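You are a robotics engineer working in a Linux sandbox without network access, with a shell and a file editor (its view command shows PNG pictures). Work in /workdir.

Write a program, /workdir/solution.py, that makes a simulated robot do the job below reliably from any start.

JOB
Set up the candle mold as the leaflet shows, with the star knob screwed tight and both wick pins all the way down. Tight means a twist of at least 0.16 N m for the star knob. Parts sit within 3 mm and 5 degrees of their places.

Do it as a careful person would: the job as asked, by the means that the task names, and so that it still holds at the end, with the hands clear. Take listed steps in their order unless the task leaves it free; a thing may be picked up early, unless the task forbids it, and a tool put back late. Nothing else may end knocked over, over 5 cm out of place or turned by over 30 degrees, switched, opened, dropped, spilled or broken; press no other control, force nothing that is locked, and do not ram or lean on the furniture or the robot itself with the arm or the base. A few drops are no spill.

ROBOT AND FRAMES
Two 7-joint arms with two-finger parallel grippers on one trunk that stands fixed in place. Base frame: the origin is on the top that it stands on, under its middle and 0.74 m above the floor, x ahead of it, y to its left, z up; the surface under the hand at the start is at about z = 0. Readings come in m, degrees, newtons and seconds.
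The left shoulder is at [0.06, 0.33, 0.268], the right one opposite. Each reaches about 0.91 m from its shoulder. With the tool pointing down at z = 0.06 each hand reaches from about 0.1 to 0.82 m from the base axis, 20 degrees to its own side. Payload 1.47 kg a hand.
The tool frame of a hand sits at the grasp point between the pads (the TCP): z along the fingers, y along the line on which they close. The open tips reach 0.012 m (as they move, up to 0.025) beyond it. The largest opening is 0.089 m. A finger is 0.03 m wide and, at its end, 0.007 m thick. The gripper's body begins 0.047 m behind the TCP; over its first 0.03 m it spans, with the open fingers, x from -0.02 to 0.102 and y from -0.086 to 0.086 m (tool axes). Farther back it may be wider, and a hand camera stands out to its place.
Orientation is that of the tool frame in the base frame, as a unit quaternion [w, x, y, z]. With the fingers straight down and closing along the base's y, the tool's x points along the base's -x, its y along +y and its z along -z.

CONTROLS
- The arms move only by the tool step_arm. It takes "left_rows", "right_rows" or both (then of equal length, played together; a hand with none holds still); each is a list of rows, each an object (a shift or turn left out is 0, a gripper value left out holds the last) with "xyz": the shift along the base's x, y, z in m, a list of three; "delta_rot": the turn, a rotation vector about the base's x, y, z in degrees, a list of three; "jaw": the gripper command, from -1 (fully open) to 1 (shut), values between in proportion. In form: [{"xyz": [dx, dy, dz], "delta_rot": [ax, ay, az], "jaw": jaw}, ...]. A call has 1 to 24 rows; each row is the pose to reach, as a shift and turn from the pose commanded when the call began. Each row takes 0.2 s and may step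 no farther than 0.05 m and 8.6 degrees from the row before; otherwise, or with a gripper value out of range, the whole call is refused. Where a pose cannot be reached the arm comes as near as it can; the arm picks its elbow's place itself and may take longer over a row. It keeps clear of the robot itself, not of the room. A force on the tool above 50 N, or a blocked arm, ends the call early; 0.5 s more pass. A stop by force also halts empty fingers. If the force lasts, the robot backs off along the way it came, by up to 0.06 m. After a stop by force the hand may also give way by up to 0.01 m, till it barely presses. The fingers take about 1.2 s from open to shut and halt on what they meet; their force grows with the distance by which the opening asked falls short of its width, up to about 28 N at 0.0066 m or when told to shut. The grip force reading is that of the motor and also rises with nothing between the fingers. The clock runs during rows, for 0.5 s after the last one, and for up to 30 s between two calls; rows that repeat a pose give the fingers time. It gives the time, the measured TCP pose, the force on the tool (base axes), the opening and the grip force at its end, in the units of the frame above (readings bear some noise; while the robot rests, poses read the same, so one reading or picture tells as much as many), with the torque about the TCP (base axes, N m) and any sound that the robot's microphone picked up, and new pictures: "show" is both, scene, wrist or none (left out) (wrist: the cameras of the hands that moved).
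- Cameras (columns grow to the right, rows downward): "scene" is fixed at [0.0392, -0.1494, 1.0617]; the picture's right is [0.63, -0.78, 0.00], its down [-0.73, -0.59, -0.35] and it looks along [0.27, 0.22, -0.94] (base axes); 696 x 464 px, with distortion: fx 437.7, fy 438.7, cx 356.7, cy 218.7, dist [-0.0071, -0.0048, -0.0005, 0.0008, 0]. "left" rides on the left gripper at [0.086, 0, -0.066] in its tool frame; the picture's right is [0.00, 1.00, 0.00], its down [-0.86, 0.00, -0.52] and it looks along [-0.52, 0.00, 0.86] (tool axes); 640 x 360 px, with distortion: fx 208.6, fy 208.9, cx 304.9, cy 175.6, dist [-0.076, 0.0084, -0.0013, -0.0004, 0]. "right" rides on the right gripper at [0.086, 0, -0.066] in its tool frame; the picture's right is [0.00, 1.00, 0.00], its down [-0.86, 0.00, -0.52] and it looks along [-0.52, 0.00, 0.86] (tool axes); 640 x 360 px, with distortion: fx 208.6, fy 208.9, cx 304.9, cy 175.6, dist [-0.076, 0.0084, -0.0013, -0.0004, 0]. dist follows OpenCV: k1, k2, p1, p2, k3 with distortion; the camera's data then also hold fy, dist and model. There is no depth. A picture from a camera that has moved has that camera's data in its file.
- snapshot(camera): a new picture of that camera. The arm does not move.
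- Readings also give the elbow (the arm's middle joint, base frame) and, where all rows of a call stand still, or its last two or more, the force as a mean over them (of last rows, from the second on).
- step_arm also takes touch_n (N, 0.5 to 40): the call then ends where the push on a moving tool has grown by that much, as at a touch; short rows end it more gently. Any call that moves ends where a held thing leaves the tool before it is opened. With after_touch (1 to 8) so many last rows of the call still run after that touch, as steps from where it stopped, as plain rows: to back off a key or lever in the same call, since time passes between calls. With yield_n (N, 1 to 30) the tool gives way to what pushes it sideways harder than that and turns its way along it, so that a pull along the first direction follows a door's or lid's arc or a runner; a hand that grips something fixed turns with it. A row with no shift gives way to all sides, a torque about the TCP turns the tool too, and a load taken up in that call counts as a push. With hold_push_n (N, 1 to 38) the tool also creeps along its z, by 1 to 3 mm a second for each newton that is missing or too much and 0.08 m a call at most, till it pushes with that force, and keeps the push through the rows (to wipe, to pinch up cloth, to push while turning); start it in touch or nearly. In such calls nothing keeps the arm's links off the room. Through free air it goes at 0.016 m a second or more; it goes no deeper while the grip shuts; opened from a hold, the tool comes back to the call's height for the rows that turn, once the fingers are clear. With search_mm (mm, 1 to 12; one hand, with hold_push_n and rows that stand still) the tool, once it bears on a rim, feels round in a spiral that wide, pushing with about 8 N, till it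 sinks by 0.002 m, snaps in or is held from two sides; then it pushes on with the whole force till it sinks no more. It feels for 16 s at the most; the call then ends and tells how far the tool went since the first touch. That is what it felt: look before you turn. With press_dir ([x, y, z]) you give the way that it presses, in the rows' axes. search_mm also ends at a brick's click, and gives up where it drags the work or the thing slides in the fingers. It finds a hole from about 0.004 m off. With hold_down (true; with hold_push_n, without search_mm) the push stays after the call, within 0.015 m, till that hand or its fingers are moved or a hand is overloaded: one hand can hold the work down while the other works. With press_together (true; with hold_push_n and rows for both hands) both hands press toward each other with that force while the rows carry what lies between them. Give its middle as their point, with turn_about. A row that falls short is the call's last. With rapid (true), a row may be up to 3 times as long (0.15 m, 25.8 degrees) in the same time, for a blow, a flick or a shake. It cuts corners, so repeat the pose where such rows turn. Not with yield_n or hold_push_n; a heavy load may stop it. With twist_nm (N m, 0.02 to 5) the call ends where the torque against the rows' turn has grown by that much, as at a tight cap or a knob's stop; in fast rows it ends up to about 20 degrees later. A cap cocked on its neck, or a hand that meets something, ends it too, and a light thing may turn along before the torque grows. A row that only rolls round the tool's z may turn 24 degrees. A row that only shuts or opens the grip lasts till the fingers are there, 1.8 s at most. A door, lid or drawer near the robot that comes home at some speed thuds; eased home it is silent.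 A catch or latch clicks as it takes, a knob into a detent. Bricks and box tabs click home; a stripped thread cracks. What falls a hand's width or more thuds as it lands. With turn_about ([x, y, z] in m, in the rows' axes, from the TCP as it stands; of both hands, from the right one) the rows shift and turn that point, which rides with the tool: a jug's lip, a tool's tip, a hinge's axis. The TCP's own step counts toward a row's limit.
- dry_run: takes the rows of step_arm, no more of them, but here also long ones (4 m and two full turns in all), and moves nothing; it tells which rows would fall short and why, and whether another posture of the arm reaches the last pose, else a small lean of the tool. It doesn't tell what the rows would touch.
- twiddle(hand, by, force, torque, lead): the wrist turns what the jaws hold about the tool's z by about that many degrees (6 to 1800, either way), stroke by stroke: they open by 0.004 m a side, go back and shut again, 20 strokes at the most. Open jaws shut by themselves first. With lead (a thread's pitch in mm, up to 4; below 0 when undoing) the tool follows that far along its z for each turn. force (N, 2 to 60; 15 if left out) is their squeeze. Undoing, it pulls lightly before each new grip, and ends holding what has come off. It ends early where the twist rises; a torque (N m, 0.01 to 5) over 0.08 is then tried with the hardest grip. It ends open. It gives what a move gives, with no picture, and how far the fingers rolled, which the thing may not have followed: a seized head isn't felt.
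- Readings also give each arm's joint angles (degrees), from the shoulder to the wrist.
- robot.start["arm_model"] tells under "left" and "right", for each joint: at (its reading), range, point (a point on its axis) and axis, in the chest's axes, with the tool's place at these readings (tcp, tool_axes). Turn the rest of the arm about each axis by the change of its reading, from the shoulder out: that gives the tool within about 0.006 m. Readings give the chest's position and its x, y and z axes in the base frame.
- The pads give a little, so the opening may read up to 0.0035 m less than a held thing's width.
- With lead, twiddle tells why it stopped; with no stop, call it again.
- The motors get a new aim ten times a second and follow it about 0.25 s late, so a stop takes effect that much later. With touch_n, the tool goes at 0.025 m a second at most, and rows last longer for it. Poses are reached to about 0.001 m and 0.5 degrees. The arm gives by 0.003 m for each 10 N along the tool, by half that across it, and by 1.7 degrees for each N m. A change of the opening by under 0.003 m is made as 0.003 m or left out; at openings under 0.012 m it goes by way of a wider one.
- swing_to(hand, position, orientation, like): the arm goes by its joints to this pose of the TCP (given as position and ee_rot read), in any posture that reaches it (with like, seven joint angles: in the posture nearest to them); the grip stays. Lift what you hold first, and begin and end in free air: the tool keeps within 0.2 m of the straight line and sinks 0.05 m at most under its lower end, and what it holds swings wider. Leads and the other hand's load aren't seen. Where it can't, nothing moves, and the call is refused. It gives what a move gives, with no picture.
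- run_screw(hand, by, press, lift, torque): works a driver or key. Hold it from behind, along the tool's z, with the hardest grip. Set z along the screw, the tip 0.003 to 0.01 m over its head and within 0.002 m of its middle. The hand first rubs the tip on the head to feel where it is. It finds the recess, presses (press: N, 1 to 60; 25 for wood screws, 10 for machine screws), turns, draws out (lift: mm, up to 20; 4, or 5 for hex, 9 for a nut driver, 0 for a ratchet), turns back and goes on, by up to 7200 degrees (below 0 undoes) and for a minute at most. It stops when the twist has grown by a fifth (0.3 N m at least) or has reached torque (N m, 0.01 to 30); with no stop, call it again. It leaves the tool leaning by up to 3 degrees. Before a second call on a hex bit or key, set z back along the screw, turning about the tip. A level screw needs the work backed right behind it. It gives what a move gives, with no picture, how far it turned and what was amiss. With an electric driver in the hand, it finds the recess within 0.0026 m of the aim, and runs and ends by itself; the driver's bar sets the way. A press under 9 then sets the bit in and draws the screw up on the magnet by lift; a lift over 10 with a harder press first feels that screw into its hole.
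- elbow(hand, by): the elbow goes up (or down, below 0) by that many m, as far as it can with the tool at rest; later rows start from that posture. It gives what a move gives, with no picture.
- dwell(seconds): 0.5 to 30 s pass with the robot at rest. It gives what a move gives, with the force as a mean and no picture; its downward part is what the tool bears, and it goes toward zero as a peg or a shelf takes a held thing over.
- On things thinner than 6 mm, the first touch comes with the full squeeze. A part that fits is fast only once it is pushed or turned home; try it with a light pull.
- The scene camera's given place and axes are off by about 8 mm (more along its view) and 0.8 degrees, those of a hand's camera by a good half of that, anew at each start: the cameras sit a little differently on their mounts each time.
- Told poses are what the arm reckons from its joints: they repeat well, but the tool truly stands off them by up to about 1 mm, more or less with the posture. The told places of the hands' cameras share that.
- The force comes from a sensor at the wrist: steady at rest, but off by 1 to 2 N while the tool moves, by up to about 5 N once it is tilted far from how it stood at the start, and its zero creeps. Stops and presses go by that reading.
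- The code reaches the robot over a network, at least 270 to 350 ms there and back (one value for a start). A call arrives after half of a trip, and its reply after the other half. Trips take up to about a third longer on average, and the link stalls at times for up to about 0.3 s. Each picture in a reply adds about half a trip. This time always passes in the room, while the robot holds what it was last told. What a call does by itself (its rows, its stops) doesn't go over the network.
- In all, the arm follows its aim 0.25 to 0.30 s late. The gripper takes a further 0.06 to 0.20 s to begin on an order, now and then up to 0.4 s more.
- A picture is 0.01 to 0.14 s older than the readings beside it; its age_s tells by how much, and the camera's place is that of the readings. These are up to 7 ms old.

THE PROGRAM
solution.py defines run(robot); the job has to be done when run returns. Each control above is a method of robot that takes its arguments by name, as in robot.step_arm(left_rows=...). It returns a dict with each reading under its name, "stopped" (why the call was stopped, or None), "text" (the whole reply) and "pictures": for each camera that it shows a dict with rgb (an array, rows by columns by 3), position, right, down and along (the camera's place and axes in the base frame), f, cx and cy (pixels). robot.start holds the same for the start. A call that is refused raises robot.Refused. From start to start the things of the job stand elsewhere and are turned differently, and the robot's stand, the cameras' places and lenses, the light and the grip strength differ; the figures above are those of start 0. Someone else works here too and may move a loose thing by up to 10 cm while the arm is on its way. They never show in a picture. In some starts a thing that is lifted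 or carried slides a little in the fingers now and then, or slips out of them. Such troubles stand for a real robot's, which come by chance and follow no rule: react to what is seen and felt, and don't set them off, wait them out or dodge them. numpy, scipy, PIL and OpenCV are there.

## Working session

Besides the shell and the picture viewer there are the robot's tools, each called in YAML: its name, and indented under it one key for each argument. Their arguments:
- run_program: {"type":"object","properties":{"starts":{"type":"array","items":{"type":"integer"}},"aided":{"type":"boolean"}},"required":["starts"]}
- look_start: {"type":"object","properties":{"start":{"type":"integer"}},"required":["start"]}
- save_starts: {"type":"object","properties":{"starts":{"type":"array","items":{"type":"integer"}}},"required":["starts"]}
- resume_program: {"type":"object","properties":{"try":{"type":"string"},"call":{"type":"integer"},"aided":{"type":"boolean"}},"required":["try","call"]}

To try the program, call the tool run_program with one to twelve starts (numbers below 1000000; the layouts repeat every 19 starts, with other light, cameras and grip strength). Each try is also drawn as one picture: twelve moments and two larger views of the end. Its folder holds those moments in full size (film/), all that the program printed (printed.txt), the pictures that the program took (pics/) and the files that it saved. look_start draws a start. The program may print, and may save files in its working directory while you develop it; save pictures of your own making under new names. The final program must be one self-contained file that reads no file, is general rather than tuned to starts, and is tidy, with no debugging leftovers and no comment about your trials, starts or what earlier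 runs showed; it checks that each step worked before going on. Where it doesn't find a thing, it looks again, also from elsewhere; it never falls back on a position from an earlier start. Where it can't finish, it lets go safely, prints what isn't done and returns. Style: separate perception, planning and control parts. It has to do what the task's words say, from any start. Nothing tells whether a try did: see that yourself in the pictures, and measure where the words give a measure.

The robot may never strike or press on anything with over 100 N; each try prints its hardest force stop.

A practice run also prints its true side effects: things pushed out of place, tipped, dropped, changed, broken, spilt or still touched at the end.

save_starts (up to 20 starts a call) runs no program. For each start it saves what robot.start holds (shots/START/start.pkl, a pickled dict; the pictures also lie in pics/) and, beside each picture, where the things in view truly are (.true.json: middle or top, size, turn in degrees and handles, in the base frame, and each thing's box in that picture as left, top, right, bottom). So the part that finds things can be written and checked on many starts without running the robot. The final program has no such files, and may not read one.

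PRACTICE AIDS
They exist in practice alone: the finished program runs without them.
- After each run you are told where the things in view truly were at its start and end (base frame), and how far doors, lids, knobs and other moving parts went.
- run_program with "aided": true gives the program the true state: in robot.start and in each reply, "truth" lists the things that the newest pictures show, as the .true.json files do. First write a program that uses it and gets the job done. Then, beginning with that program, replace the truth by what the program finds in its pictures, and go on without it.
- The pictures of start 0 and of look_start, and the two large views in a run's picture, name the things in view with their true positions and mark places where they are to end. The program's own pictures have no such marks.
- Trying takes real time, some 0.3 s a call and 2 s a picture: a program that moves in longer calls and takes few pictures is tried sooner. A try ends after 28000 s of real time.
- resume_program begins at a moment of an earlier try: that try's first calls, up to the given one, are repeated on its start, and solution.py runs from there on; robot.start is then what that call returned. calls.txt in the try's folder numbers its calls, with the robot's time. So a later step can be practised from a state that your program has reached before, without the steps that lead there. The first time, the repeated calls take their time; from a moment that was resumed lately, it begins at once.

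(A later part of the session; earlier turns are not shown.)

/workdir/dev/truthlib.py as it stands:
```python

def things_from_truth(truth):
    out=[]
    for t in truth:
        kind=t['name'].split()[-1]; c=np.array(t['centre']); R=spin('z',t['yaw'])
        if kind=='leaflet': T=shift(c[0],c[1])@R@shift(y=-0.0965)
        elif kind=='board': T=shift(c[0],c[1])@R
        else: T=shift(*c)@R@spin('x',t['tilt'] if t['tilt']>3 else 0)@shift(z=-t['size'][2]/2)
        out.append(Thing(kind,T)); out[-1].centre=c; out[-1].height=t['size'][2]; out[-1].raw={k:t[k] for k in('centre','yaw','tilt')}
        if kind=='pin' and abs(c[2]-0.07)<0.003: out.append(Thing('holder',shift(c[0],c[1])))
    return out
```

run_program:
  starts: [196,197,198,199,200,201,203,204,205,206,207,208]

```text
start 196: the program ran to its end; ended at 597 s after 249 calls; force stops 0; side effects: none; picture: runs/042_start196/film.png
truly, at the start (base frame, m): mold base middle [0.517, -0.05, 0.062], turned -5.0 degrees; mold seal middle [0.317, -0.095, 0.018], turned 0.0 degrees; mold tube middle [0.23, -0.035, 0.052], turned 0.0 degrees; wick pin middle [0.319, -0.027, 0.07], turned 0.0 degrees; mold seal middle [0.719, -0.111, 0.018], turned -151.0 degrees; mold tube middle [0.792, 0.02, 0.052], turned 162.0 degrees; wick pin middle [0.69, -0.036, 0.07], turned 9.0 degrees; mold yoke middle [0.275, 0.032, 0.018], turned 0.0 degrees; star knob middle [0.725, 0.026, 0.021], turned 9.0 degrees; yoke board middle [0.275, -0.04, 0.025], turned 0.0 degrees; candle mold leaflet middle [0.606, 0.357, 0.133], turned 83.0 degrees
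truly, at the end (base frame, m): mold base middle [0.51, -0.047, 0.062], turned -5.0 degrees; mold seal middle [0.465, -0.043, 0.019], turned 40.0 degrees; mold tube middle [0.554, -0.05, 0.062], turned 10.0 degrees; wick pin middle [0.555, -0.049, 0.08], turned 31.0 degrees; mold seal middle [0.554, -0.05, 0.019], turned -130.0 degrees; mold tube middle [0.465, -0.043, 0.062], turned 160.0 degrees; wick pin middle [0.465, -0.043, 0.08], turned 52.0 degrees; mold yoke middle [0.51, -0.046, 0.108], turned -4.0 degrees; star knob middle [0.51, -0.047, 0.128], turned -135.0 degrees
drops {'yoke0': 1, 'knob0': 1}
At the yoke: the yoke slipped out.
At the knob: the knob slipped out.
The mold is set up.
se:r0 se:l0 tu:l0 tu:l20 yo:l0 kn:l10* kn:r0 kn:l0 pi:l0 pi:r0 cpu 52

start 197: the program ran to its end; ended at 533 s after 214 calls; force stops 0; side effects: none; picture: runs/042_start197/film.png
truly, at the start (base frame, m): mold base middle [0.25, 0.12, 0.062], turned -63.0 degrees; mold seal middle [0.205, 0.283, 0.018], turned -90.0 degrees; mold tube middle [0.265, 0.37, 0.052], turned -90.0 degrees; wick pin middle [0.273, 0.281, 0.07], turned -90.0 degrees; mold seal middle [0.177, -0.169, 0.018], turned -154.0 degrees; mold tube middle [0.252, -0.175, 0.052], turned 81.0 degrees; wick pin middle [0.271, -0.081, 0.07], turned -90.0 degrees; mold yoke middle [0.332, 0.325, 0.018], turned -90.0 degrees; star knob middle [0.224, -0.094, 0.021], turned -164.0 degrees; star knob board middle [0.26, -0.125, 0.025], turned -90.0 degrees; candle mold leaflet middle [0.505, 0.151, 0.133], turned -83.0 degrees; yoke board middle [0.26, 0.325, 0.025], turned -90.0 degrees
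truly, at the end (base frame, m): mold base middle [0.251, 0.12, 0.062], turned -63.0 degrees; mold seal middle [0.271, 0.08, 0.019], turned -44.0 degrees; mold tube middle [0.271, 0.081, 0.062], turned -72.0 degrees; wick pin middle [0.231, 0.161, 0.08], turned -164.0 degrees; mold seal middle [0.231, 0.161, 0.019], turned -99.0 degrees; mold tube middle [0.231, 0.161, 0.062], turned 40.0 degrees; wick pin middle [0.272, 0.08, 0.08], turned -32.0 degrees; mold yoke middle [0.251, 0.121, 0.108], turned -63.0 degrees; star knob middle [0.251, 0.12, 0.128], turned 153.0 degrees
drops {'yoke0': 1, 'pin1': 2}
At the yoke: the yoke slipped out.
At the pin: the pin slipped out.
The mold is set up.
se:l10 se:l-30 tu:l0 tu:r10 yo:r0 kn:l0 pi:r0 pi:l0 cpu 69

start 198: the program ran to its end; ended at 1050 s after 428 calls; force stops 0; side effects: none; picture: runs/042_start198/film.png
truly, at the start (base frame, m): mold base middle [0.25, 0.118, 0.062], turned -73.0 degrees; mold seal middle [0.205, 0.283, 0.018], turned -90.0 degrees; mold tube middle [0.265, 0.37, 0.052], turned -90.0 degrees; wick pin middle [0.273, 0.281, 0.07], turned -90.0 degrees; mold seal middle [0.163, -0.13, 0.018], turned 144.0 degrees; mold tube middle [0.377, -0.258, 0.024], turned -147.0 degrees; wick pin middle [0.271, -0.081, 0.07], turned -90.0 degrees; mold yoke middle [0.332, 0.325, 0.018], turned -90.0 degrees; star knob middle [0.34, -0.111, 0.021], turned -33.0 degrees; candle mold leaflet middle [0.505, -0.004, 0.133], turned -91.0 degrees; star knob board middle [0.26, -0.125, 0.025], turned -90.0 degrees; yoke board middle [0.26, 0.325, 0.025], turned -90.0 degrees
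truly, at the end (base frame, m): mold base middle [0.25, 0.118, 0.062], turned -73.0 degrees; mold seal middle [0.236, 0.161, 0.019], turned 112.0 degrees; mold tube middle [0.263, 0.076, 0.063], turned -44.0 degrees; wick pin middle [0.273, 0.281, 0.07], turned -90.0 degrees; mold seal middle [0.263, 0.075, 0.019], turned 16.0 degrees; mold tube middle [0.236, 0.161, 0.063], turned 81.0 degrees; wick pin middle [0.271, -0.081, 0.07], turned -90.0 degrees; mold yoke middle [0.389, -0.427, 0.009], turned 62.0 degrees; star knob middle [0.34, -0.111, 0.021], turned -33.0 degrees
drops {'yoke0': 1, 'knob0': 2}
At the seal: the left arm was stopped on its way: stopped (left hand): the held thing left the tool; the commanded pose is now the measured one.
At the seal: the left arm was stopped on its way: stopped (left hand): the held thing left the tool; the commanded pose is now the measured one.
At the seal: things at the seal are not as they were.
At the seal: no free way was found for the right arm.
At the seal: no free way was found for the right arm.
At the seal: no free way was found for the right arm.
At the yoke: the yoke slipped out.
At the yoke: no yoke was found.
At the yoke: no yoke was found.
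At the yoke: no yoke was found.
At the yoke: no yoke was found.
At the yoke: no yoke was found.
At the yoke: no yoke was found.
Not done: a yoke is not fitted, a knob is not fitted, a pin is not fitted, a pin is not fitted, the knob is not tight.
se:l-30 se:l40 se:r30 se:r-120* se:r-120* se:r-120* se:r165* se:l-120* se:r-120* se:r0 se:l-120* se:r0 tu:r10 tu:r-30 yo:r0 yo:l-30* cpu 520

start 199: the program ran to its end; ended at 604 s after 252 calls; force stops 0; side effects: none; picture: runs/042_start199/film.png
truly, at the start (base frame, m): mold base middle [0.488, -0.04, 0.062], turned -27.0 degrees; mold seal middle [0.317, -0.095, 0.018], turned 0.0 degrees; mold tube middle [0.23, -0.035, 0.052], turned 0.0 degrees; wick pin middle [0.319, -0.027, 0.07], turned 0.0 degrees; mold seal middle [0.683, -0.095, 0.018], turned 0.0 degrees; mold tube middle [0.805, 0.018, 0.052], turned -86.0 degrees; wick pin middle [0.681, -0.027, 0.07], turned 0.0 degrees; mold yoke middle [0.275, 0.032, 0.018], turned 0.0 degrees; star knob middle [0.725, 0.028, 0.021], turned 0.0 degrees; candle mold leaflet middle [0.549, 0.199, 0.133], turned -9.0 degrees; yoke board middle [0.275, -0.04, 0.025], turned 0.0 degrees
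truly, at the end (base frame, m): mold base middle [0.481, -0.036, 0.062], turned -26.0 degrees; mold seal middle [0.44, -0.016, 0.019], turned 21.0 degrees; mold tube middle [0.521, -0.055, 0.062], turned -29.0 degrees; wick pin middle [0.521, -0.056, 0.08], turned 25.0 degrees; mold seal middle [0.521, -0.055, 0.019], turned 23.0 degrees; mold tube middle [0.441, -0.016, 0.062], turned -103.0 degrees; wick pin middle [0.44, -0.016, 0.08], turned 97.0 degrees; mold yoke middle [0.481, -0.036, 0.108], turned -27.0 degrees; star knob middle [0.481, -0.036, 0.128], turned 103.0 degrees
drops {'yoke0': 2, 'knob0': 2, 'pin-1': 1}
At the yoke: the yoke slipped out.
At the knob: the knob slipped out.
At the knob: things at the base are not as they were.
At the pin: the pin slipped out.
The mold is set up.
se:r0 se:l0 tu:l0 tu:l30 yo:l0 kn:l10* kn:r0 kn:l0 pi:l0 pi:r0 cpu 53

start 200: the program ran to its end; ended at 606 s after 242 calls; force stops 0; side effects: none; picture: runs/042_start200/film.png
truly, at the start (base frame, m): mold base middle [0.26, 0.125, 0.062], turned -113.0 degrees; mold seal middle [0.205, 0.283, 0.018], turned -90.0 degrees; mold tube middle [0.265, 0.37, 0.052], turned -90.0 degrees; wick pin middle [0.273, 0.281, 0.07], turned -90.0 degrees; mold seal middle [0.363, -0.201, 0.016], turned 103.0 degrees; mold tube middle [0.247, -0.267, 0.024], turned -179.0 degrees; wick pin middle [0.271, -0.081, 0.07], turned -90.0 degrees; mold yoke middle [0.332, 0.325, 0.018], turned -90.0 degrees; star knob middle [0.169, -0.191, 0.021], turned 149.0 degrees; candle mold leaflet middle [0.518, 0.163, 0.133], turned -89.0 degrees; star knob board middle [0.26, -0.125, 0.025], turned -90.0 degrees; yoke board middle [0.26, 0.325, 0.025], turned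 -90.0 degrees
truly, at the end (base frame, m): mold base middle [0.255, 0.135, 0.062], turned -113.0 degrees; mold seal middle [0.273, 0.176, 0.019], turned 36.0 degrees; mold tube middle [0.237, 0.094, 0.062], turned -105.0 degrees; wick pin middle [0.237, 0.094, 0.08], turned -62.0 degrees; mold seal middle [0.237, 0.093, 0.019], turned 133.0 degrees; mold tube middle [0.274, 0.175, 0.062], turned 101.0 degrees; wick pin middle [0.273, 0.176, 0.08], turned -35.0 degrees; mold yoke middle [0.255, 0.135, 0.108], turned -114.0 degrees; star knob middle [0.255, 0.135, 0.128], turned 43.0 degrees
drops {'knob0': 1, 'pin-1': 2}
At the knob: the knob slipped out.
At the knob: things at the base are not as they were.
At the pin: the pin slipped out.
The mold is set up.
se:r10 se:l-40 tu:r10 tu:r-30 yo:r0 kn:r0 kn:l0 pi:r0 pi:l0 cpu 95

start 201: the program ran to its end; ended at 579 s after 234 calls; force stops 0; side effects: none; picture: runs/042_start201/film.png
truly, at the start (base frame, m): mold base middle [0.482, -0.049, 0.062], turned 1.0 degrees; mold seal middle [0.317, -0.095, 0.018], turned 0.0 degrees; mold tube middle [0.23, -0.035, 0.052], turned 0.0 degrees; wick pin middle [0.319, -0.027, 0.07], turned 0.0 degrees; mold seal middle [0.727, -0.124, 0.018], turned 59.0 degrees; mold tube middle [0.743, -0.033, 0.052], turned 50.0 degrees; wick pin middle [0.681, -0.029, 0.07], turned 0.0 degrees; mold yoke middle [0.275, 0.032, 0.018], turned 0.0 degrees; star knob middle [0.762, 0.043, 0.021], turned 101.0 degrees; yoke board middle [0.275, -0.04, 0.025], turned 0.0 degrees; candle mold leaflet middle [0.599, 0.2, 0.133], turned 4.0 degrees
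truly, at the end (base frame, m): mold base middle [0.482, -0.049, 0.062], turned 1.0 degrees; mold seal middle [0.437, -0.051, 0.019], turned 54.0 degrees; mold tube middle [0.527, -0.048, 0.062], turned -2.0 degrees; wick pin middle [0.527, -0.049, 0.08], turned 49.0 degrees; mold seal middle [0.527, -0.048, 0.019], turned -159.0 degrees; mold tube middle [0.437, -0.051, 0.062], turned 52.0 degrees; wick pin middle [0.437, -0.05, 0.08], turned 59.0 degrees; mold yoke middle [0.482, -0.05, 0.108], turned 1.0 degrees; star knob middle [0.482, -0.049, 0.128], turned -11.0 degrees
drops {'yoke0': 1}
At the yoke: the yoke slipped out.
The mold is set up.
se:r0 se:l0 tu:l0 tu:r10 yo:r0 kn:l10* kn:l0 pi:l0 pi:r0 cpu 48

start 203: the program ran to its end; ended at 616 s after 257 calls; force stops 0; side effects: none; picture: runs/042_start203/film.png
truly, at the start (base frame, m): mold base middle [0.487, -0.044, 0.062], turned -22.0 degrees; mold seal middle [0.317, -0.095, 0.018], turned 0.0 degrees; mold tube middle [0.23, -0.035, 0.052], turned 0.0 degrees; wick pin middle [0.319, -0.027, 0.07], turned 0.0 degrees; mold seal middle [0.708, -0.127, 0.018], turned 100.0 degrees; mold tube middle [0.711, 0.034, 0.052], turned 6.0 degrees; wick pin middle [0.681, -0.029, 0.07], turned 0.0 degrees; mold yoke middle [0.275, 0.032, 0.018], turned 0.0 degrees; star knob middle [0.822, 0.026, 0.014], turned 127.0 degrees; candle mold leaflet middle [0.581, 0.185, 0.133], turned 0.0 degrees; yoke board middle [0.275, -0.04, 0.025], turned 0.0 degrees
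truly, at the end (base frame, m): mold base middle [0.481, -0.041, 0.062], turned -22.0 degrees; mold seal middle [0.44, -0.024, 0.019], turned 27.0 degrees; mold tube middle [0.44, -0.024, 0.062], turned 24.0 degrees; wick pin middle [0.524, -0.057, 0.08], turned 31.0 degrees; mold seal middle [0.524, -0.057, 0.019], turned -145.0 degrees; mold tube middle [0.523, -0.057, 0.062], turned -37.0 degrees; wick pin middle [0.44, -0.024, 0.08], turned 38.0 degrees; mold yoke middle [0.482, -0.04, 0.108], turned -21.0 degrees; star knob middle [0.482, -0.041, 0.128], turned -155.0 degrees
drops {'yoke0': 1, 'knob0': 1, 'pin1': 1}
At the yoke: the yoke slipped out.
At the knob: the knob slipped out.
At the pin: the pin slipped out.
The mold is set up.
se:l0 se:r0 tu:l0 tu:l10 yo:l0 kn:r105* kn:r0 kn:l0 pi:r0 pi:l0 cpu 56

start 204: the program ran to its end; ended at 552 s after 218 calls; force stops 0; side effects: none; picture: runs/042_start204/film.png
truly, at the start (base frame, m): mold base middle [0.251, 0.115, 0.062], turned -73.0 degrees; mold seal middle [0.205, 0.283, 0.018], turned -90.0 degrees; mold tube middle [0.265, 0.37, 0.052], turned -90.0 degrees; wick pin middle [0.273, 0.281, 0.07], turned -90.0 degrees; mold seal middle [0.158, -0.104, 0.016], turned -31.0 degrees; mold tube middle [0.418, -0.203, 0.024], turned -100.0 degrees; wick pin middle [0.271, -0.081, 0.07], turned -90.0 degrees; mold yoke middle [0.332, 0.325, 0.018], turned -90.0 degrees; star knob middle [0.265, -0.193, 0.021], turned -7.0 degrees; candle mold leaflet middle [0.492, 0.151, 0.133], turned -85.0 degrees; yoke board middle [0.26, 0.325, 0.025], turned -90.0 degrees; star knob board middle [0.26, -0.125, 0.025], turned -90.0 degrees
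truly, at the end (base frame, m): mold base middle [0.251, 0.116, 0.062], turned -73.0 degrees; mold seal middle [0.264, 0.074, 0.019], turned -42.0 degrees; mold tube middle [0.239, 0.158, 0.062], turned -87.0 degrees; wick pin middle [0.239, 0.159, 0.08], turned -163.0 degrees; mold seal middle [0.238, 0.159, 0.019], turned 42.0 degrees; mold tube middle [0.265, 0.074, 0.062], turned 130.0 degrees; wick pin middle [0.265, 0.074, 0.08], turned -24.0 degrees; mold yoke middle [0.252, 0.116, 0.108], turned -73.0 degrees; star knob middle [0.251, 0.116, 0.128], turned -47.0 degrees
drops {'pin1': 2}
At the pin: the pin slipped out.
The mold is set up.
se:l10 se:r-30 tu:r10 tu:r-30 yo:r0 kn:l0 pi:r0 pi:l0 cpu 72

start 205: the program ran to its end; ended at 656 s after 246 calls; force stops 0; side effects: none; picture: runs/042_start205/film.png
truly, at the start (base frame, m): mold base middle [0.25, 0.124, 0.062], turned -84.0 degrees; mold seal middle [0.205, 0.283, 0.018], turned -90.0 degrees; mold tube middle [0.265, 0.37, 0.052], turned -90.0 degrees; wick pin middle [0.273, 0.281, 0.07], turned -90.0 degrees; mold seal middle [0.156, -0.143, 0.016], turned -137.0 degrees; mold tube middle [0.338, -0.263, 0.024], turned 3.0 degrees; wick pin middle [0.271, -0.081, 0.07], turned -90.0 degrees; mold yoke middle [0.332, 0.325, 0.018], turned -90.0 degrees; star knob middle [0.261, -0.199, 0.021], turned -120.0 degrees; candle mold leaflet middle [0.497, 0.131, 0.133], turned -89.0 degrees; yoke board middle [0.26, 0.325, 0.025], turned -90.0 degrees; star knob board middle [0.26, -0.125, 0.025], turned -90.0 degrees
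truly, at the end (base frame, m): mold base middle [0.242, 0.126, 0.062], turned -84.0 degrees; mold seal middle [0.247, 0.081, 0.019], turned -56.0 degrees; mold tube middle [0.237, 0.17, 0.062], turned -89.0 degrees; wick pin middle [0.247, 0.081, 0.08], turned -24.0 degrees; mold seal middle [0.237, 0.17, 0.019], turned -121.0 degrees; mold tube middle [0.247, 0.08, 0.062], turned 118.0 degrees; wick pin middle [0.238, 0.17, 0.08], turned -41.0 degrees; mold yoke middle [0.242, 0.126, 0.108], turned -84.0 degrees; star knob middle [0.242, 0.126, 0.128], turned -155.0 degrees
drops {'yoke0': 2, 'knob0': 2, 'pin1': 2}
At the tube: things at the tube are not as they were.
At the tube: things at the tube are not as they were.
At the yoke: the yoke slipped out.
At the knob: the knob slipped out.
At the pin: the pin slipped out.
The mold is set up.
se:l10 se:l-30 tu:r10 tu:l-60 tu:l-60 tu:l-60 yo:r0 kn:l0 kn:l0 pi:r0 pi:r0 cpu 116

start 206: the program ran to its end; ended at 656 s after 259 calls; force stops 0; side effects: none; picture: runs/042_start206/film.png
truly, at the start (base frame, m): mold base middle [0.492, 0.036, 0.062], turned -178.0 degrees; mold seal middle [0.683, 0.095, 0.018], turned 180.0 degrees; mold tube middle [0.77, 0.035, 0.052], turned -180.0 degrees; wick pin middle [0.681, 0.027, 0.07], turned -180.0 degrees; mold seal middle [0.297, 0.144, 0.015], turned 101.0 degrees; mold tube middle [0.263, 0.054, 0.052], turned 125.0 degrees; wick pin middle [0.319, 0.029, 0.07], turned -180.0 degrees; mold yoke middle [0.725, -0.032, 0.018], turned -180.0 degrees; star knob middle [0.203, -0.026, 0.021], turned -68.0 degrees; candle mold leaflet middle [0.606, -0.19, 0.133], turned 176.0 degrees; star knob board middle [0.275, 0.04, 0.025], turned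 -180.0 degrees
truly, at the end (base frame, m): mold base middle [0.485, 0.04, 0.062], turned -178.0 degrees; mold seal middle [0.53, 0.042, 0.019], turned 87.0 degrees; mold tube middle [0.44, 0.038, 0.062], turned 169.0 degrees; wick pin middle [0.441, 0.038, 0.08], turned -175.0 degrees; mold seal middle [0.44, 0.039, 0.019], turned 45.0 degrees; mold tube middle [0.53, 0.042, 0.062], turned 82.0 degrees; wick pin middle [0.53, 0.042, 0.08], turned -129.0 degrees; mold yoke middle [0.485, 0.04, 0.108], turned -177.0 degrees; star knob middle [0.485, 0.04, 0.128], turned 154.0 degrees
drops {'yoke0': 2, 'knob0': 2, 'pin-1': 1}
At the yoke: the yoke slipped out.
At the knob: the knob slipped out.
At the knob: things at the base are not as they were.
At the pin: the pin slipped out.
At the pin: things at the pin are not as they were.
At the pin: no way was found to take the pin.
At the pin: no way was found to take the pin.
The mold is set up.
se:l10 se:r10 tu:l0 tu:l20 yo:r15 kn:l0 kn:l0 pi:l0 pi:l0 pi:l0 cpu 109

start 207: the program ran to its end; ended at 668 s after 268 calls; force stops 0; side effects: none; picture: runs/042_start207/film.png
truly, at the start (base frame, m): mold base middle [0.475, -0.052, 0.062], turned -2.0 degrees; mold seal middle [0.317, -0.095, 0.018], turned 0.0 degrees; mold tube middle [0.23, -0.035, 0.052], turned 0.0 degrees; wick pin middle [0.319, -0.027, 0.07], turned 0.0 degrees; mold seal middle [0.683, -0.095, 0.018], turned 0.0 degrees; mold tube middle [0.874, -0.002, 0.024], turned -85.0 degrees; wick pin middle [0.681, -0.027, 0.07], turned 0.0 degrees; mold yoke middle [0.275, 0.032, 0.018], turned 0.0 degrees; star knob middle [0.75, -0.069, 0.021], turned -73.0 degrees; candle mold leaflet middle [0.551, 0.185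, 0.133], turned 4.0 degrees; yoke board middle [0.275, -0.04, 0.025], turned 0.0 degrees
truly, at the end (base frame, m): mold base middle [0.47, -0.045, 0.062], turned -1.0 degrees; mold seal middle [0.425, -0.045, 0.019], turned 45.0 degrees; mold tube middle [0.515, -0.046, 0.062], turned 49.0 degrees; wick pin middle [0.425, -0.045, 0.08], turned -57.0 degrees; mold seal middle [0.515, -0.046, 0.019], turned 117.0 degrees; mold tube middle [0.425, -0.045, 0.062], turned 85.0 degrees; wick pin middle [0.515, -0.046, 0.08], turned -86.0 degrees; mold yoke middle [0.47, -0.046, 0.108], turned -1.0 degrees; star knob middle [0.47, -0.045, 0.128], turned 162.0 degrees
drops {'yoke0': 2, 'knob0': 2, 'pin-1': 2}
At the tube: things at the tube are not as they were.
At the tube: things at the tube are not as they were.
At the yoke: the yoke slipped out.
At the knob: the knob slipped out.
At the knob: things at the base are not as they were.
At the pin: the pin slipped out.
The mold is set up.
se:r0 se:l0 tu:l0 tu:r-50 tu:r-50 tu:r-50 yo:r0 kn:r-10* kn:r0 kn:l0 pi:r0 pi:l0 cpu 61

start 208: the program ran to its end; ended at 750 s after 284 calls; force stops 0; side effects: none; picture: runs/042_start208/film.png
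truly, at the start (base frame, m): mold base middle [0.256, 0.129, 0.062], turned -80.0 degrees; mold seal middle [0.205, 0.283, 0.018], turned -90.0 degrees; mold tube middle [0.265, 0.37, 0.052], turned -90.0 degrees; wick pin middle [0.273, 0.281, 0.07], turned -90.0 degrees; mold seal middle [0.161, -0.202, 0.018], turned -91.0 degrees; mold tube middle [0.285, -0.209, 0.052], turned 106.0 degrees; wick pin middle [0.267, -0.098, 0.07], turned -92.0 degrees; mold yoke middle [0.332, 0.325, 0.018], turned -90.0 degrees; star knob middle [0.377, -0.106, 0.016], turned 104.0 degrees; candle mold leaflet middle [0.532, 0.073, 0.133], turned -85.0 degrees; yoke board middle [0.26, 0.325, 0.025], turned -90.0 degrees; star knob board middle [0.255, -0.142, 0.025], turned -92.0 degrees
truly, at the end (base frame, m): mold base middle [0.249, 0.134, 0.062], turned -83.0 degrees; mold seal middle [0.243, 0.179, 0.019], turned 163.0 degrees; mold tube middle [0.243, 0.179, 0.062], turned -78.0 degrees; wick pin middle [0.244, 0.179, 0.08], turned -16.0 degrees; mold seal middle [0.255, 0.089, 0.019], turned 151.0 degrees; mold tube middle [0.254, 0.089, 0.062], turned 132.0 degrees; wick pin middle [0.253, 0.089, 0.087], turned -33.0 degrees; mold yoke middle [0.249, 0.134, 0.108], turned -84.0 degrees; star knob middle [0.249, 0.134, 0.128], turned -29.0 degrees
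drops {'yoke0': 1, 'knob0': 1, 'pin-1': 2}
At the yoke: the yoke slipped out.
At the knob: things at the knob are not as they were.
At the knob: the knob slipped out.
At the pin: the pin slipped out.
The mold is set up.
se:l-20 se:l0 tu:l0 tu:r10 yo:r0 kn:l0* kn:l0* kn:r60* kn:l0 kn:l0 pi:l0 pi:r0 cpu 158
```

```bash
cd /workdir/runs; for s in 208 206; do echo == $s; grep -A200 "## DROP pin" 042_start$s/log.txt | grep -v "swing\|^>> \(check\|look\|sight\)" | cut -c1-190 | head -70; done; echo == 198; grep -A130 "## DROP yoke" 042_start198/log.txt | grep -v "^>> \(check\|look\|sight\)" | cut -c1-190 | head -70
```

```text
== 208
## DROP pin [254.2, 89.4, 266.1]
   c250 t694 step_ l 1x jaw=0.28  -> [254.2, 89.6, 266.1] F[0.0, -0.6, 0.6] Tz-0.01 op31.6/0 
   c251 t695 step_ l 1x jaw=1.0  -> [254.2, 89.6, 266.0] F[0.0, -0.5, 0.7] Tz-0.01 op0.0/23 
   c252 view71
!! check_hold Moved the pin slipped out
!! look_at Moved the pin slipped out
!! sight Moved the pin slipped out
!! insert Moved the pin slipped out
!! deliver Moved the pin slipped out
   c253 t697 step_ l 2x xyz=[-0.7, -0.4, 3.2] delta_rot=[0.01, -0.23, 0.03]  -> [253.1, 88.9, 269.4] F[-0.1, -0.6, 0.5] Tz0.0 op0.0/22 
   c254 t698 step_ l 1x jaw=0.28  -> [253.2, 88.9, 269.3] F[0.0, -0.6, 0.3] Tz-0.01 op32.0/0 
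>> search 
   c255 view72
<< search [('base', [249.0, 133.0, 68.0], 0), ('pin', [274.0, 281.0, 70.0], 0), [('pin', 1)]]
>> fetch 
<< fetch 156
>> take ('pi:r0', 1.5)
   c256 t701 step_ r 1x jaw=0.28  -> [200.1, -600.0, 399.6] F[0.3, 0.0, 0.0] Tz0.01 op31.6/0 
   c260 view73
<< look_at ('pin', None, 0.83)
   c261 t711 step_ r 1x xyz=[0.0, 0.0, -15.0]  -> [274.0, 281.4, 175.0] F[0.4, 0.0, -0.2] Tz0.0 op31.6/0 
   c262 view74
<< look_at ('pin', None, 0.82)
   c263 t715 step_ r 6x xyz=[-1.2, -0.8, -40.1] delta_rot=[-0.15, 0.03, 0.17] {'touch_n': 5} -> [273.1, 280.2, 134.4] F[0.3, 0.0, -0.2] Tz0.01 op31.6/0 
   c264 t716 step_ r 1x jaw=1.0  -> [273.1, 280.2, 134.5] F[0.4, -0.1, -0.1] Tz0.01 op13.6/28 
   c265 t719 step_ r 5x xyz=[0.0, 0.0, 134.5] delta_rot=[0.15, -0.03, -0.17]  -> [273.1, 280.3, 268.6] F[0.6, 0.0, -0.4] Tz0.01 op13.6/28 
   c266 view75
<< check_hold (None, [0.41, 0.53, 0.53, 0.53])
>> deliver 
>> insert 
   c269 view76
<< check_hold (None, [0.43, 0.43, 0.45, 0.45])
<< look_at ('base', None, 0.68)
report yoke 0.78 [0.2, -0.8, -0.0] 0.1
<< sight ([243.4, 178.1, 145.8], [-0.6, -0.3, 125.1])
   c270 t725 step_ r 1x xyz=[1.6, 0.7, -3.3] delta_rot=[0.29, -0.35, 0.06]  -> [244.3, 178.0, 266.8] F[0.4, -0.1, -0.4] Tz0.01 op13.6/28 
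   c271 view77
<< check_hold (None, [0.46, 0.46, 0.46, 0.46])
<< look_at ('base', None, 0.7)
report yoke 0.84 [0.1, -0.6, -0.0] 0.1
<< sight ([243.8, 178.0, 145.8], [-0.3, -0.1, 125.1])
   c272 t727 step_ r 3x xyz=[0.4, -0.1, -22.0] delta_rot=[-0.2, 0.05, -0.11]  -> [243.7, 178.3, 244.6] F[0.4, -0.1, -0.2] Tz0.01 op13.6/28 
>> lower 
   c273 t730 step_ r 9x xyz=[0.0, 0.0, -8.0] {'touch_n': 3} -> [244.2, 178.4, 236.6] F[0.4, 0.0, -0.3] Tz0.02 op13.6/28 
   c274 t735 step_ r 21x xyz=[0.0, 0.0, -82.8] {'touch_n': 3} -> [243.9, 177.8, 153.5] F[0.4, 0.0, -0.2] Tz0.02 op13.6/28 
   c275 t738 step_ r 10x xyz=[0.0, 0.0, -9.7] {'touch_n': 3} -> [244.1, 177.8, 146.7] F[0.4, -0.2, 0.1] Tz0.01 op13.6/28 stopped in row 10 (right hand): the force on the tool changed by as m
   c276 t739 step_ r 3x xyz=[0.0, 0.0, 0.0] {'hold_push_n': 5} -> [244.2, 177.8, 146.3] F[-0.6, -4.0, 6.6] Tz0.02 op13.6/28 
<< lower 0.5
   c277 t741 step_ r 1x jaw=0.28  -> [244.1, 177.7, 146.2] F[0.3, -0.2, -0.1] Tz0.01 op31.6/0 
   c278 t742 step_ r 2x xyz=[-0.1, -0.1, 40.0]  -> [243.4, 177.7, 183.1] F[0.4, -0.1, -0.3] Tz0.01 op31.6/0 
   c279 view78
report pin 0.93 [0.0, -0.5, -0.9] 0.2
   c280 t744 step_ r 1x xyz=[-1.5, -0.3, 20.6] delta_rot=[-0.22, 0.2, -0.15]  -> [242.2, 177.2, 203.3] F[0.7, -0.5, -0.1] Tz0.02 op31.6/0 
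== 206
## DROP pin [441.2, 36.8, 269.2]
   c207 t526 step_ l 1x jaw=0.28  -> [441.1, 36.9, 269.2] F[0.4, -0.2, -0.1] Tz0.0 op31.6/0 
   c208 t527 step_ l 1x jaw=1.0  -> [441.1, 36.9, 269.2] F[0.4, -0.2, 0.0] Tz0.0 op0.0/21 
   c209 view57
!! check_hold Moved the pin slipped out
!! look_at Moved the pin slipped out
!! sight Moved the pin slipped out
!! insert Moved the pin slipped out
!! deliver Moved the pin slipped out
   c210 t529 step_ l 1x jaw=0.28  -> [441.1, 36.9, 269.1] F[0.3, -0.2, -0.1] Tz0.0 op32.1/0 
>> search 
   c211 view58
<< search [('base', [486.0, 41.0, 68.0], 0), ('pin', [320.0, 29.0, 69.0], 1), ('pin', [444.0, 38.0, 85.0], 4), [('pin', -1)]]
>> fetch 
<< fetch 58
>> take ('pi:l0', 1.5)
   c213 view59
!! look_at Moved things at the pin are not as they were
!! take Moved things at the pin are not as they were
>> fetch 
!! fetch Stuck no way was found to take the pin
>> search 
   c214 view60
   c216 view61
   c218 view62
   c222 view63
   c224 view64
<< search [('base', [486.0, 40.0, 68.0], 0), ('pin', [440.0, 38.0, 76.0], 1), [('pin', 1)]]
>> fetch 
!! fetch Stuck no way was found to take the pin
>> search 
   c225 view65
   c227 view66
   c229 view67
   c233 view68
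   c235 view69
<< search [('base', [485.0, 40.0, 68.0], 0), ('pin', [320.0, 29.0, 70.0], 0), [('pin', 1)]]
>> fetch 
<< fetch 106
>> take ('pi:l0', 1.0)
   c237 view70
<< look_at ('pin', None, 0.81)
   c238 t619 step_ l 1x xyz=[-0.0, -0.0, -15.0]  -> [320.7, 29.0, 174.8] F[0.1, -0.3, -0.2] Tz0.01 op32.1/0 
   c239 view71
<< look_at ('pin', None, 0.75)
   c240 t623 step_ l 6x xyz=[-0.4, -0.3, -40.2] delta_rot=[0.14, -0.07, -0.25] {'touch_n': 5} -> [320.0, 28.7, 134.1] F[0.3, -0.1, -0.4] Tz0.01 op32.1/0 
   c241 t625 step_ l 1x jaw=1.0  -> [320.0, 28.7, 134.4] F[0.3, -0.2, -0.2] Tz0.01 op14.0/26 
   c242 t627 step_ l 5x xyz=[0.0, 0.0, 134.0] delta_rot=[-0.14, 0.07, 0.25]  -> [319.5, 29.1, 268.3] F[0.1, -0.2, -0.3] Tz0.0 op14.0/26 
   c243 view72
<< check_hold (None, [0.49, 0.54, 0.54, 0.55])
>> deliver 
>> insert 
   c246 view73
<< check_hold (None, [0.4, 0.4, 0.4, 0.4])
<< look_at ('base', None, 0.64)
report yoke 0.74 [0.3, -0.0, -0.0] 0.0
<< sight ([531.3, 43.0, 144.2], [0.6, 0.6, 123.4])
   c247 t632 step_ l 1x xyz=[1.2, -0.1, -3.2] delta_rot=[-0.14, 0.31, 0.11]  -> [531.8, 42.7, 265.0] F[0.2, -0.1, -0.2] Tz0.01 op14.0/25 
   c248 view74
<< check_hold (None, [0.36, 0.39, 0.4, 0.39])
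<< look_at ('base', None, 0.64)
report yoke 0.74 [0.2, -0.0, -0.0] 0.0
<< sight ([531.4, 43.3, 144.2], [1.4, 0.8, 123.4])
   c249 t635 step_ l 3x xyz=[0.1, 0.4, -22.0] delta_rot=[-0.11, 0.39, -0.06]  -> [531.4, 43.3, 242.5] F[0.2, -0.3, -0.3] Tz0.01 op14.0/27 
>> lower 
   c250 t637 step_ l 9x xyz=[0.0, 0.0, -8.0] {'touch_n': 3} -> [531.4, 43.1, 234.9] F[0.2, -0.2, -0.5] Tz0.0 op14.0/26 
   c251 t642 step_ l 21x xyz=[0.0, 0.0, -82.7] {'touch_n': 3} -> [531.0, 43.3, 152.3] F[0.4, -0.4, -0.4] Tz0.01 op14.0/26 
   c252 t646 step_ l 11x xyz=[0.0, 0.0, -10.1] {'touch_n': 3} -> [531.4, 43.0, 144.1] F[0.2, -0.2, 0.0] Tz0.01 op14.0/26 stopped in row 11 (left hand): the force on the tool changed by as mu
   c253 t647 step_ l 3x xyz=[0.0, 0.0, 0.0] {'hold_push_n': 5} -> [531.8, 42.8, 144.0] F[-2.2, 1.1, 6.2] Tz0.01 op14.0/26 
<< lower -0.2
== 198
```

```bash
cd /workdir; ls; ls dev dev/src; wc -l dev/src/*; cat dev/build.sh
```

```text
__pycache__
cache
dev
pics
runs
shots
solution.py
start0
dev:
b1.py
b2.py
b3.py
b4.py
b5.py
b6.py
b7.py
build.sh
c1.py
c2.py
data.py
dbg.py
e1.py
e2.py
e3.py
e4.py
e5.py
e6.py
ed.py
h1.py
h2.py
kin0.py
kn.py
m2.py
m3.py
m4.py
m5.py
mock0.py
mock1.py
p1.py
p10.py
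p11.py
p12.py
p13.py
p14.py
p2.py
p3.py
p4.py
p5.py
p6.py
p7.py
p8.py
p9.py
plan1.py
q1.py
q2.py
q3.py
q4.py
q5.py
q6.py
q7.py
q8.py
r1.py
r2.py
r3.py
r4.py
r5.py
replay.py
s1.py
s10.py
s11.py
s12.py
s13.py
s14.py
s2.py
s3.py
s4.py
s5.py
s6.py
s7.py
s8.py
s9.py
seal2.py
seq.py
sheet.py
src
src_bak_011
src_bak_012
src_bak_016
src_bak_017
src_bak_021
src_bak_024
src_bak_028
src_bak_037
src_bak_040
t1.py
t2.py
t3.py
t4.py
t5.py
t6.py
t7.py
t8.py
t9.py
truthlib.py
vlib.py
x_drop.py
x_drop2.py
x_model.py
x_prepare.py
x_resume.py
x_swing.py
x_tight.py
xlib.py
y1.py
y10.py
y2.py
y3.py
y4.py
y5.py
y6.py
y7.py
y8.py
y9.py
z1.py
z10.py
z11.py
z12.py
z13.py
z14.py
z15.py
z2.py
z3.py
z4.py
z5.py
z6.py
z7.py
z8.py
z9.py
zlib_.py

dev/src:
00_head.py
10_parts.py
15_hand.py
20_perception.py
25_scene.py
30_planning.py
35_grasps.py
38_planner.py
40_control.py
50_job.py
   173 dev/src/00_head.py
   171 dev/src/10_parts.py
    18 dev/src/15_hand.py
   291 dev/src/20_perception.py
   452 dev/src/25_scene.py
   294 dev/src/30_planning.py
   168 dev/src/35_grasps.py
   182 dev/src/38_planner.py
   190 dev/src/40_control.py
   346 dev/src/50_job.py
  2285 total
#!/bin/bash
# build.sh: development build; build.sh final: the program alone
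cd /workdir
if [ "$1" = final ]; then cat dev/src/[0-5]*.py > solution.py; else cat dev/src/[0-5]*.py dev/truthlib.py dev/dbg.py "$@" > solution.py; fi
python3 -m py_compile solution.py && wc -l solution.py
```

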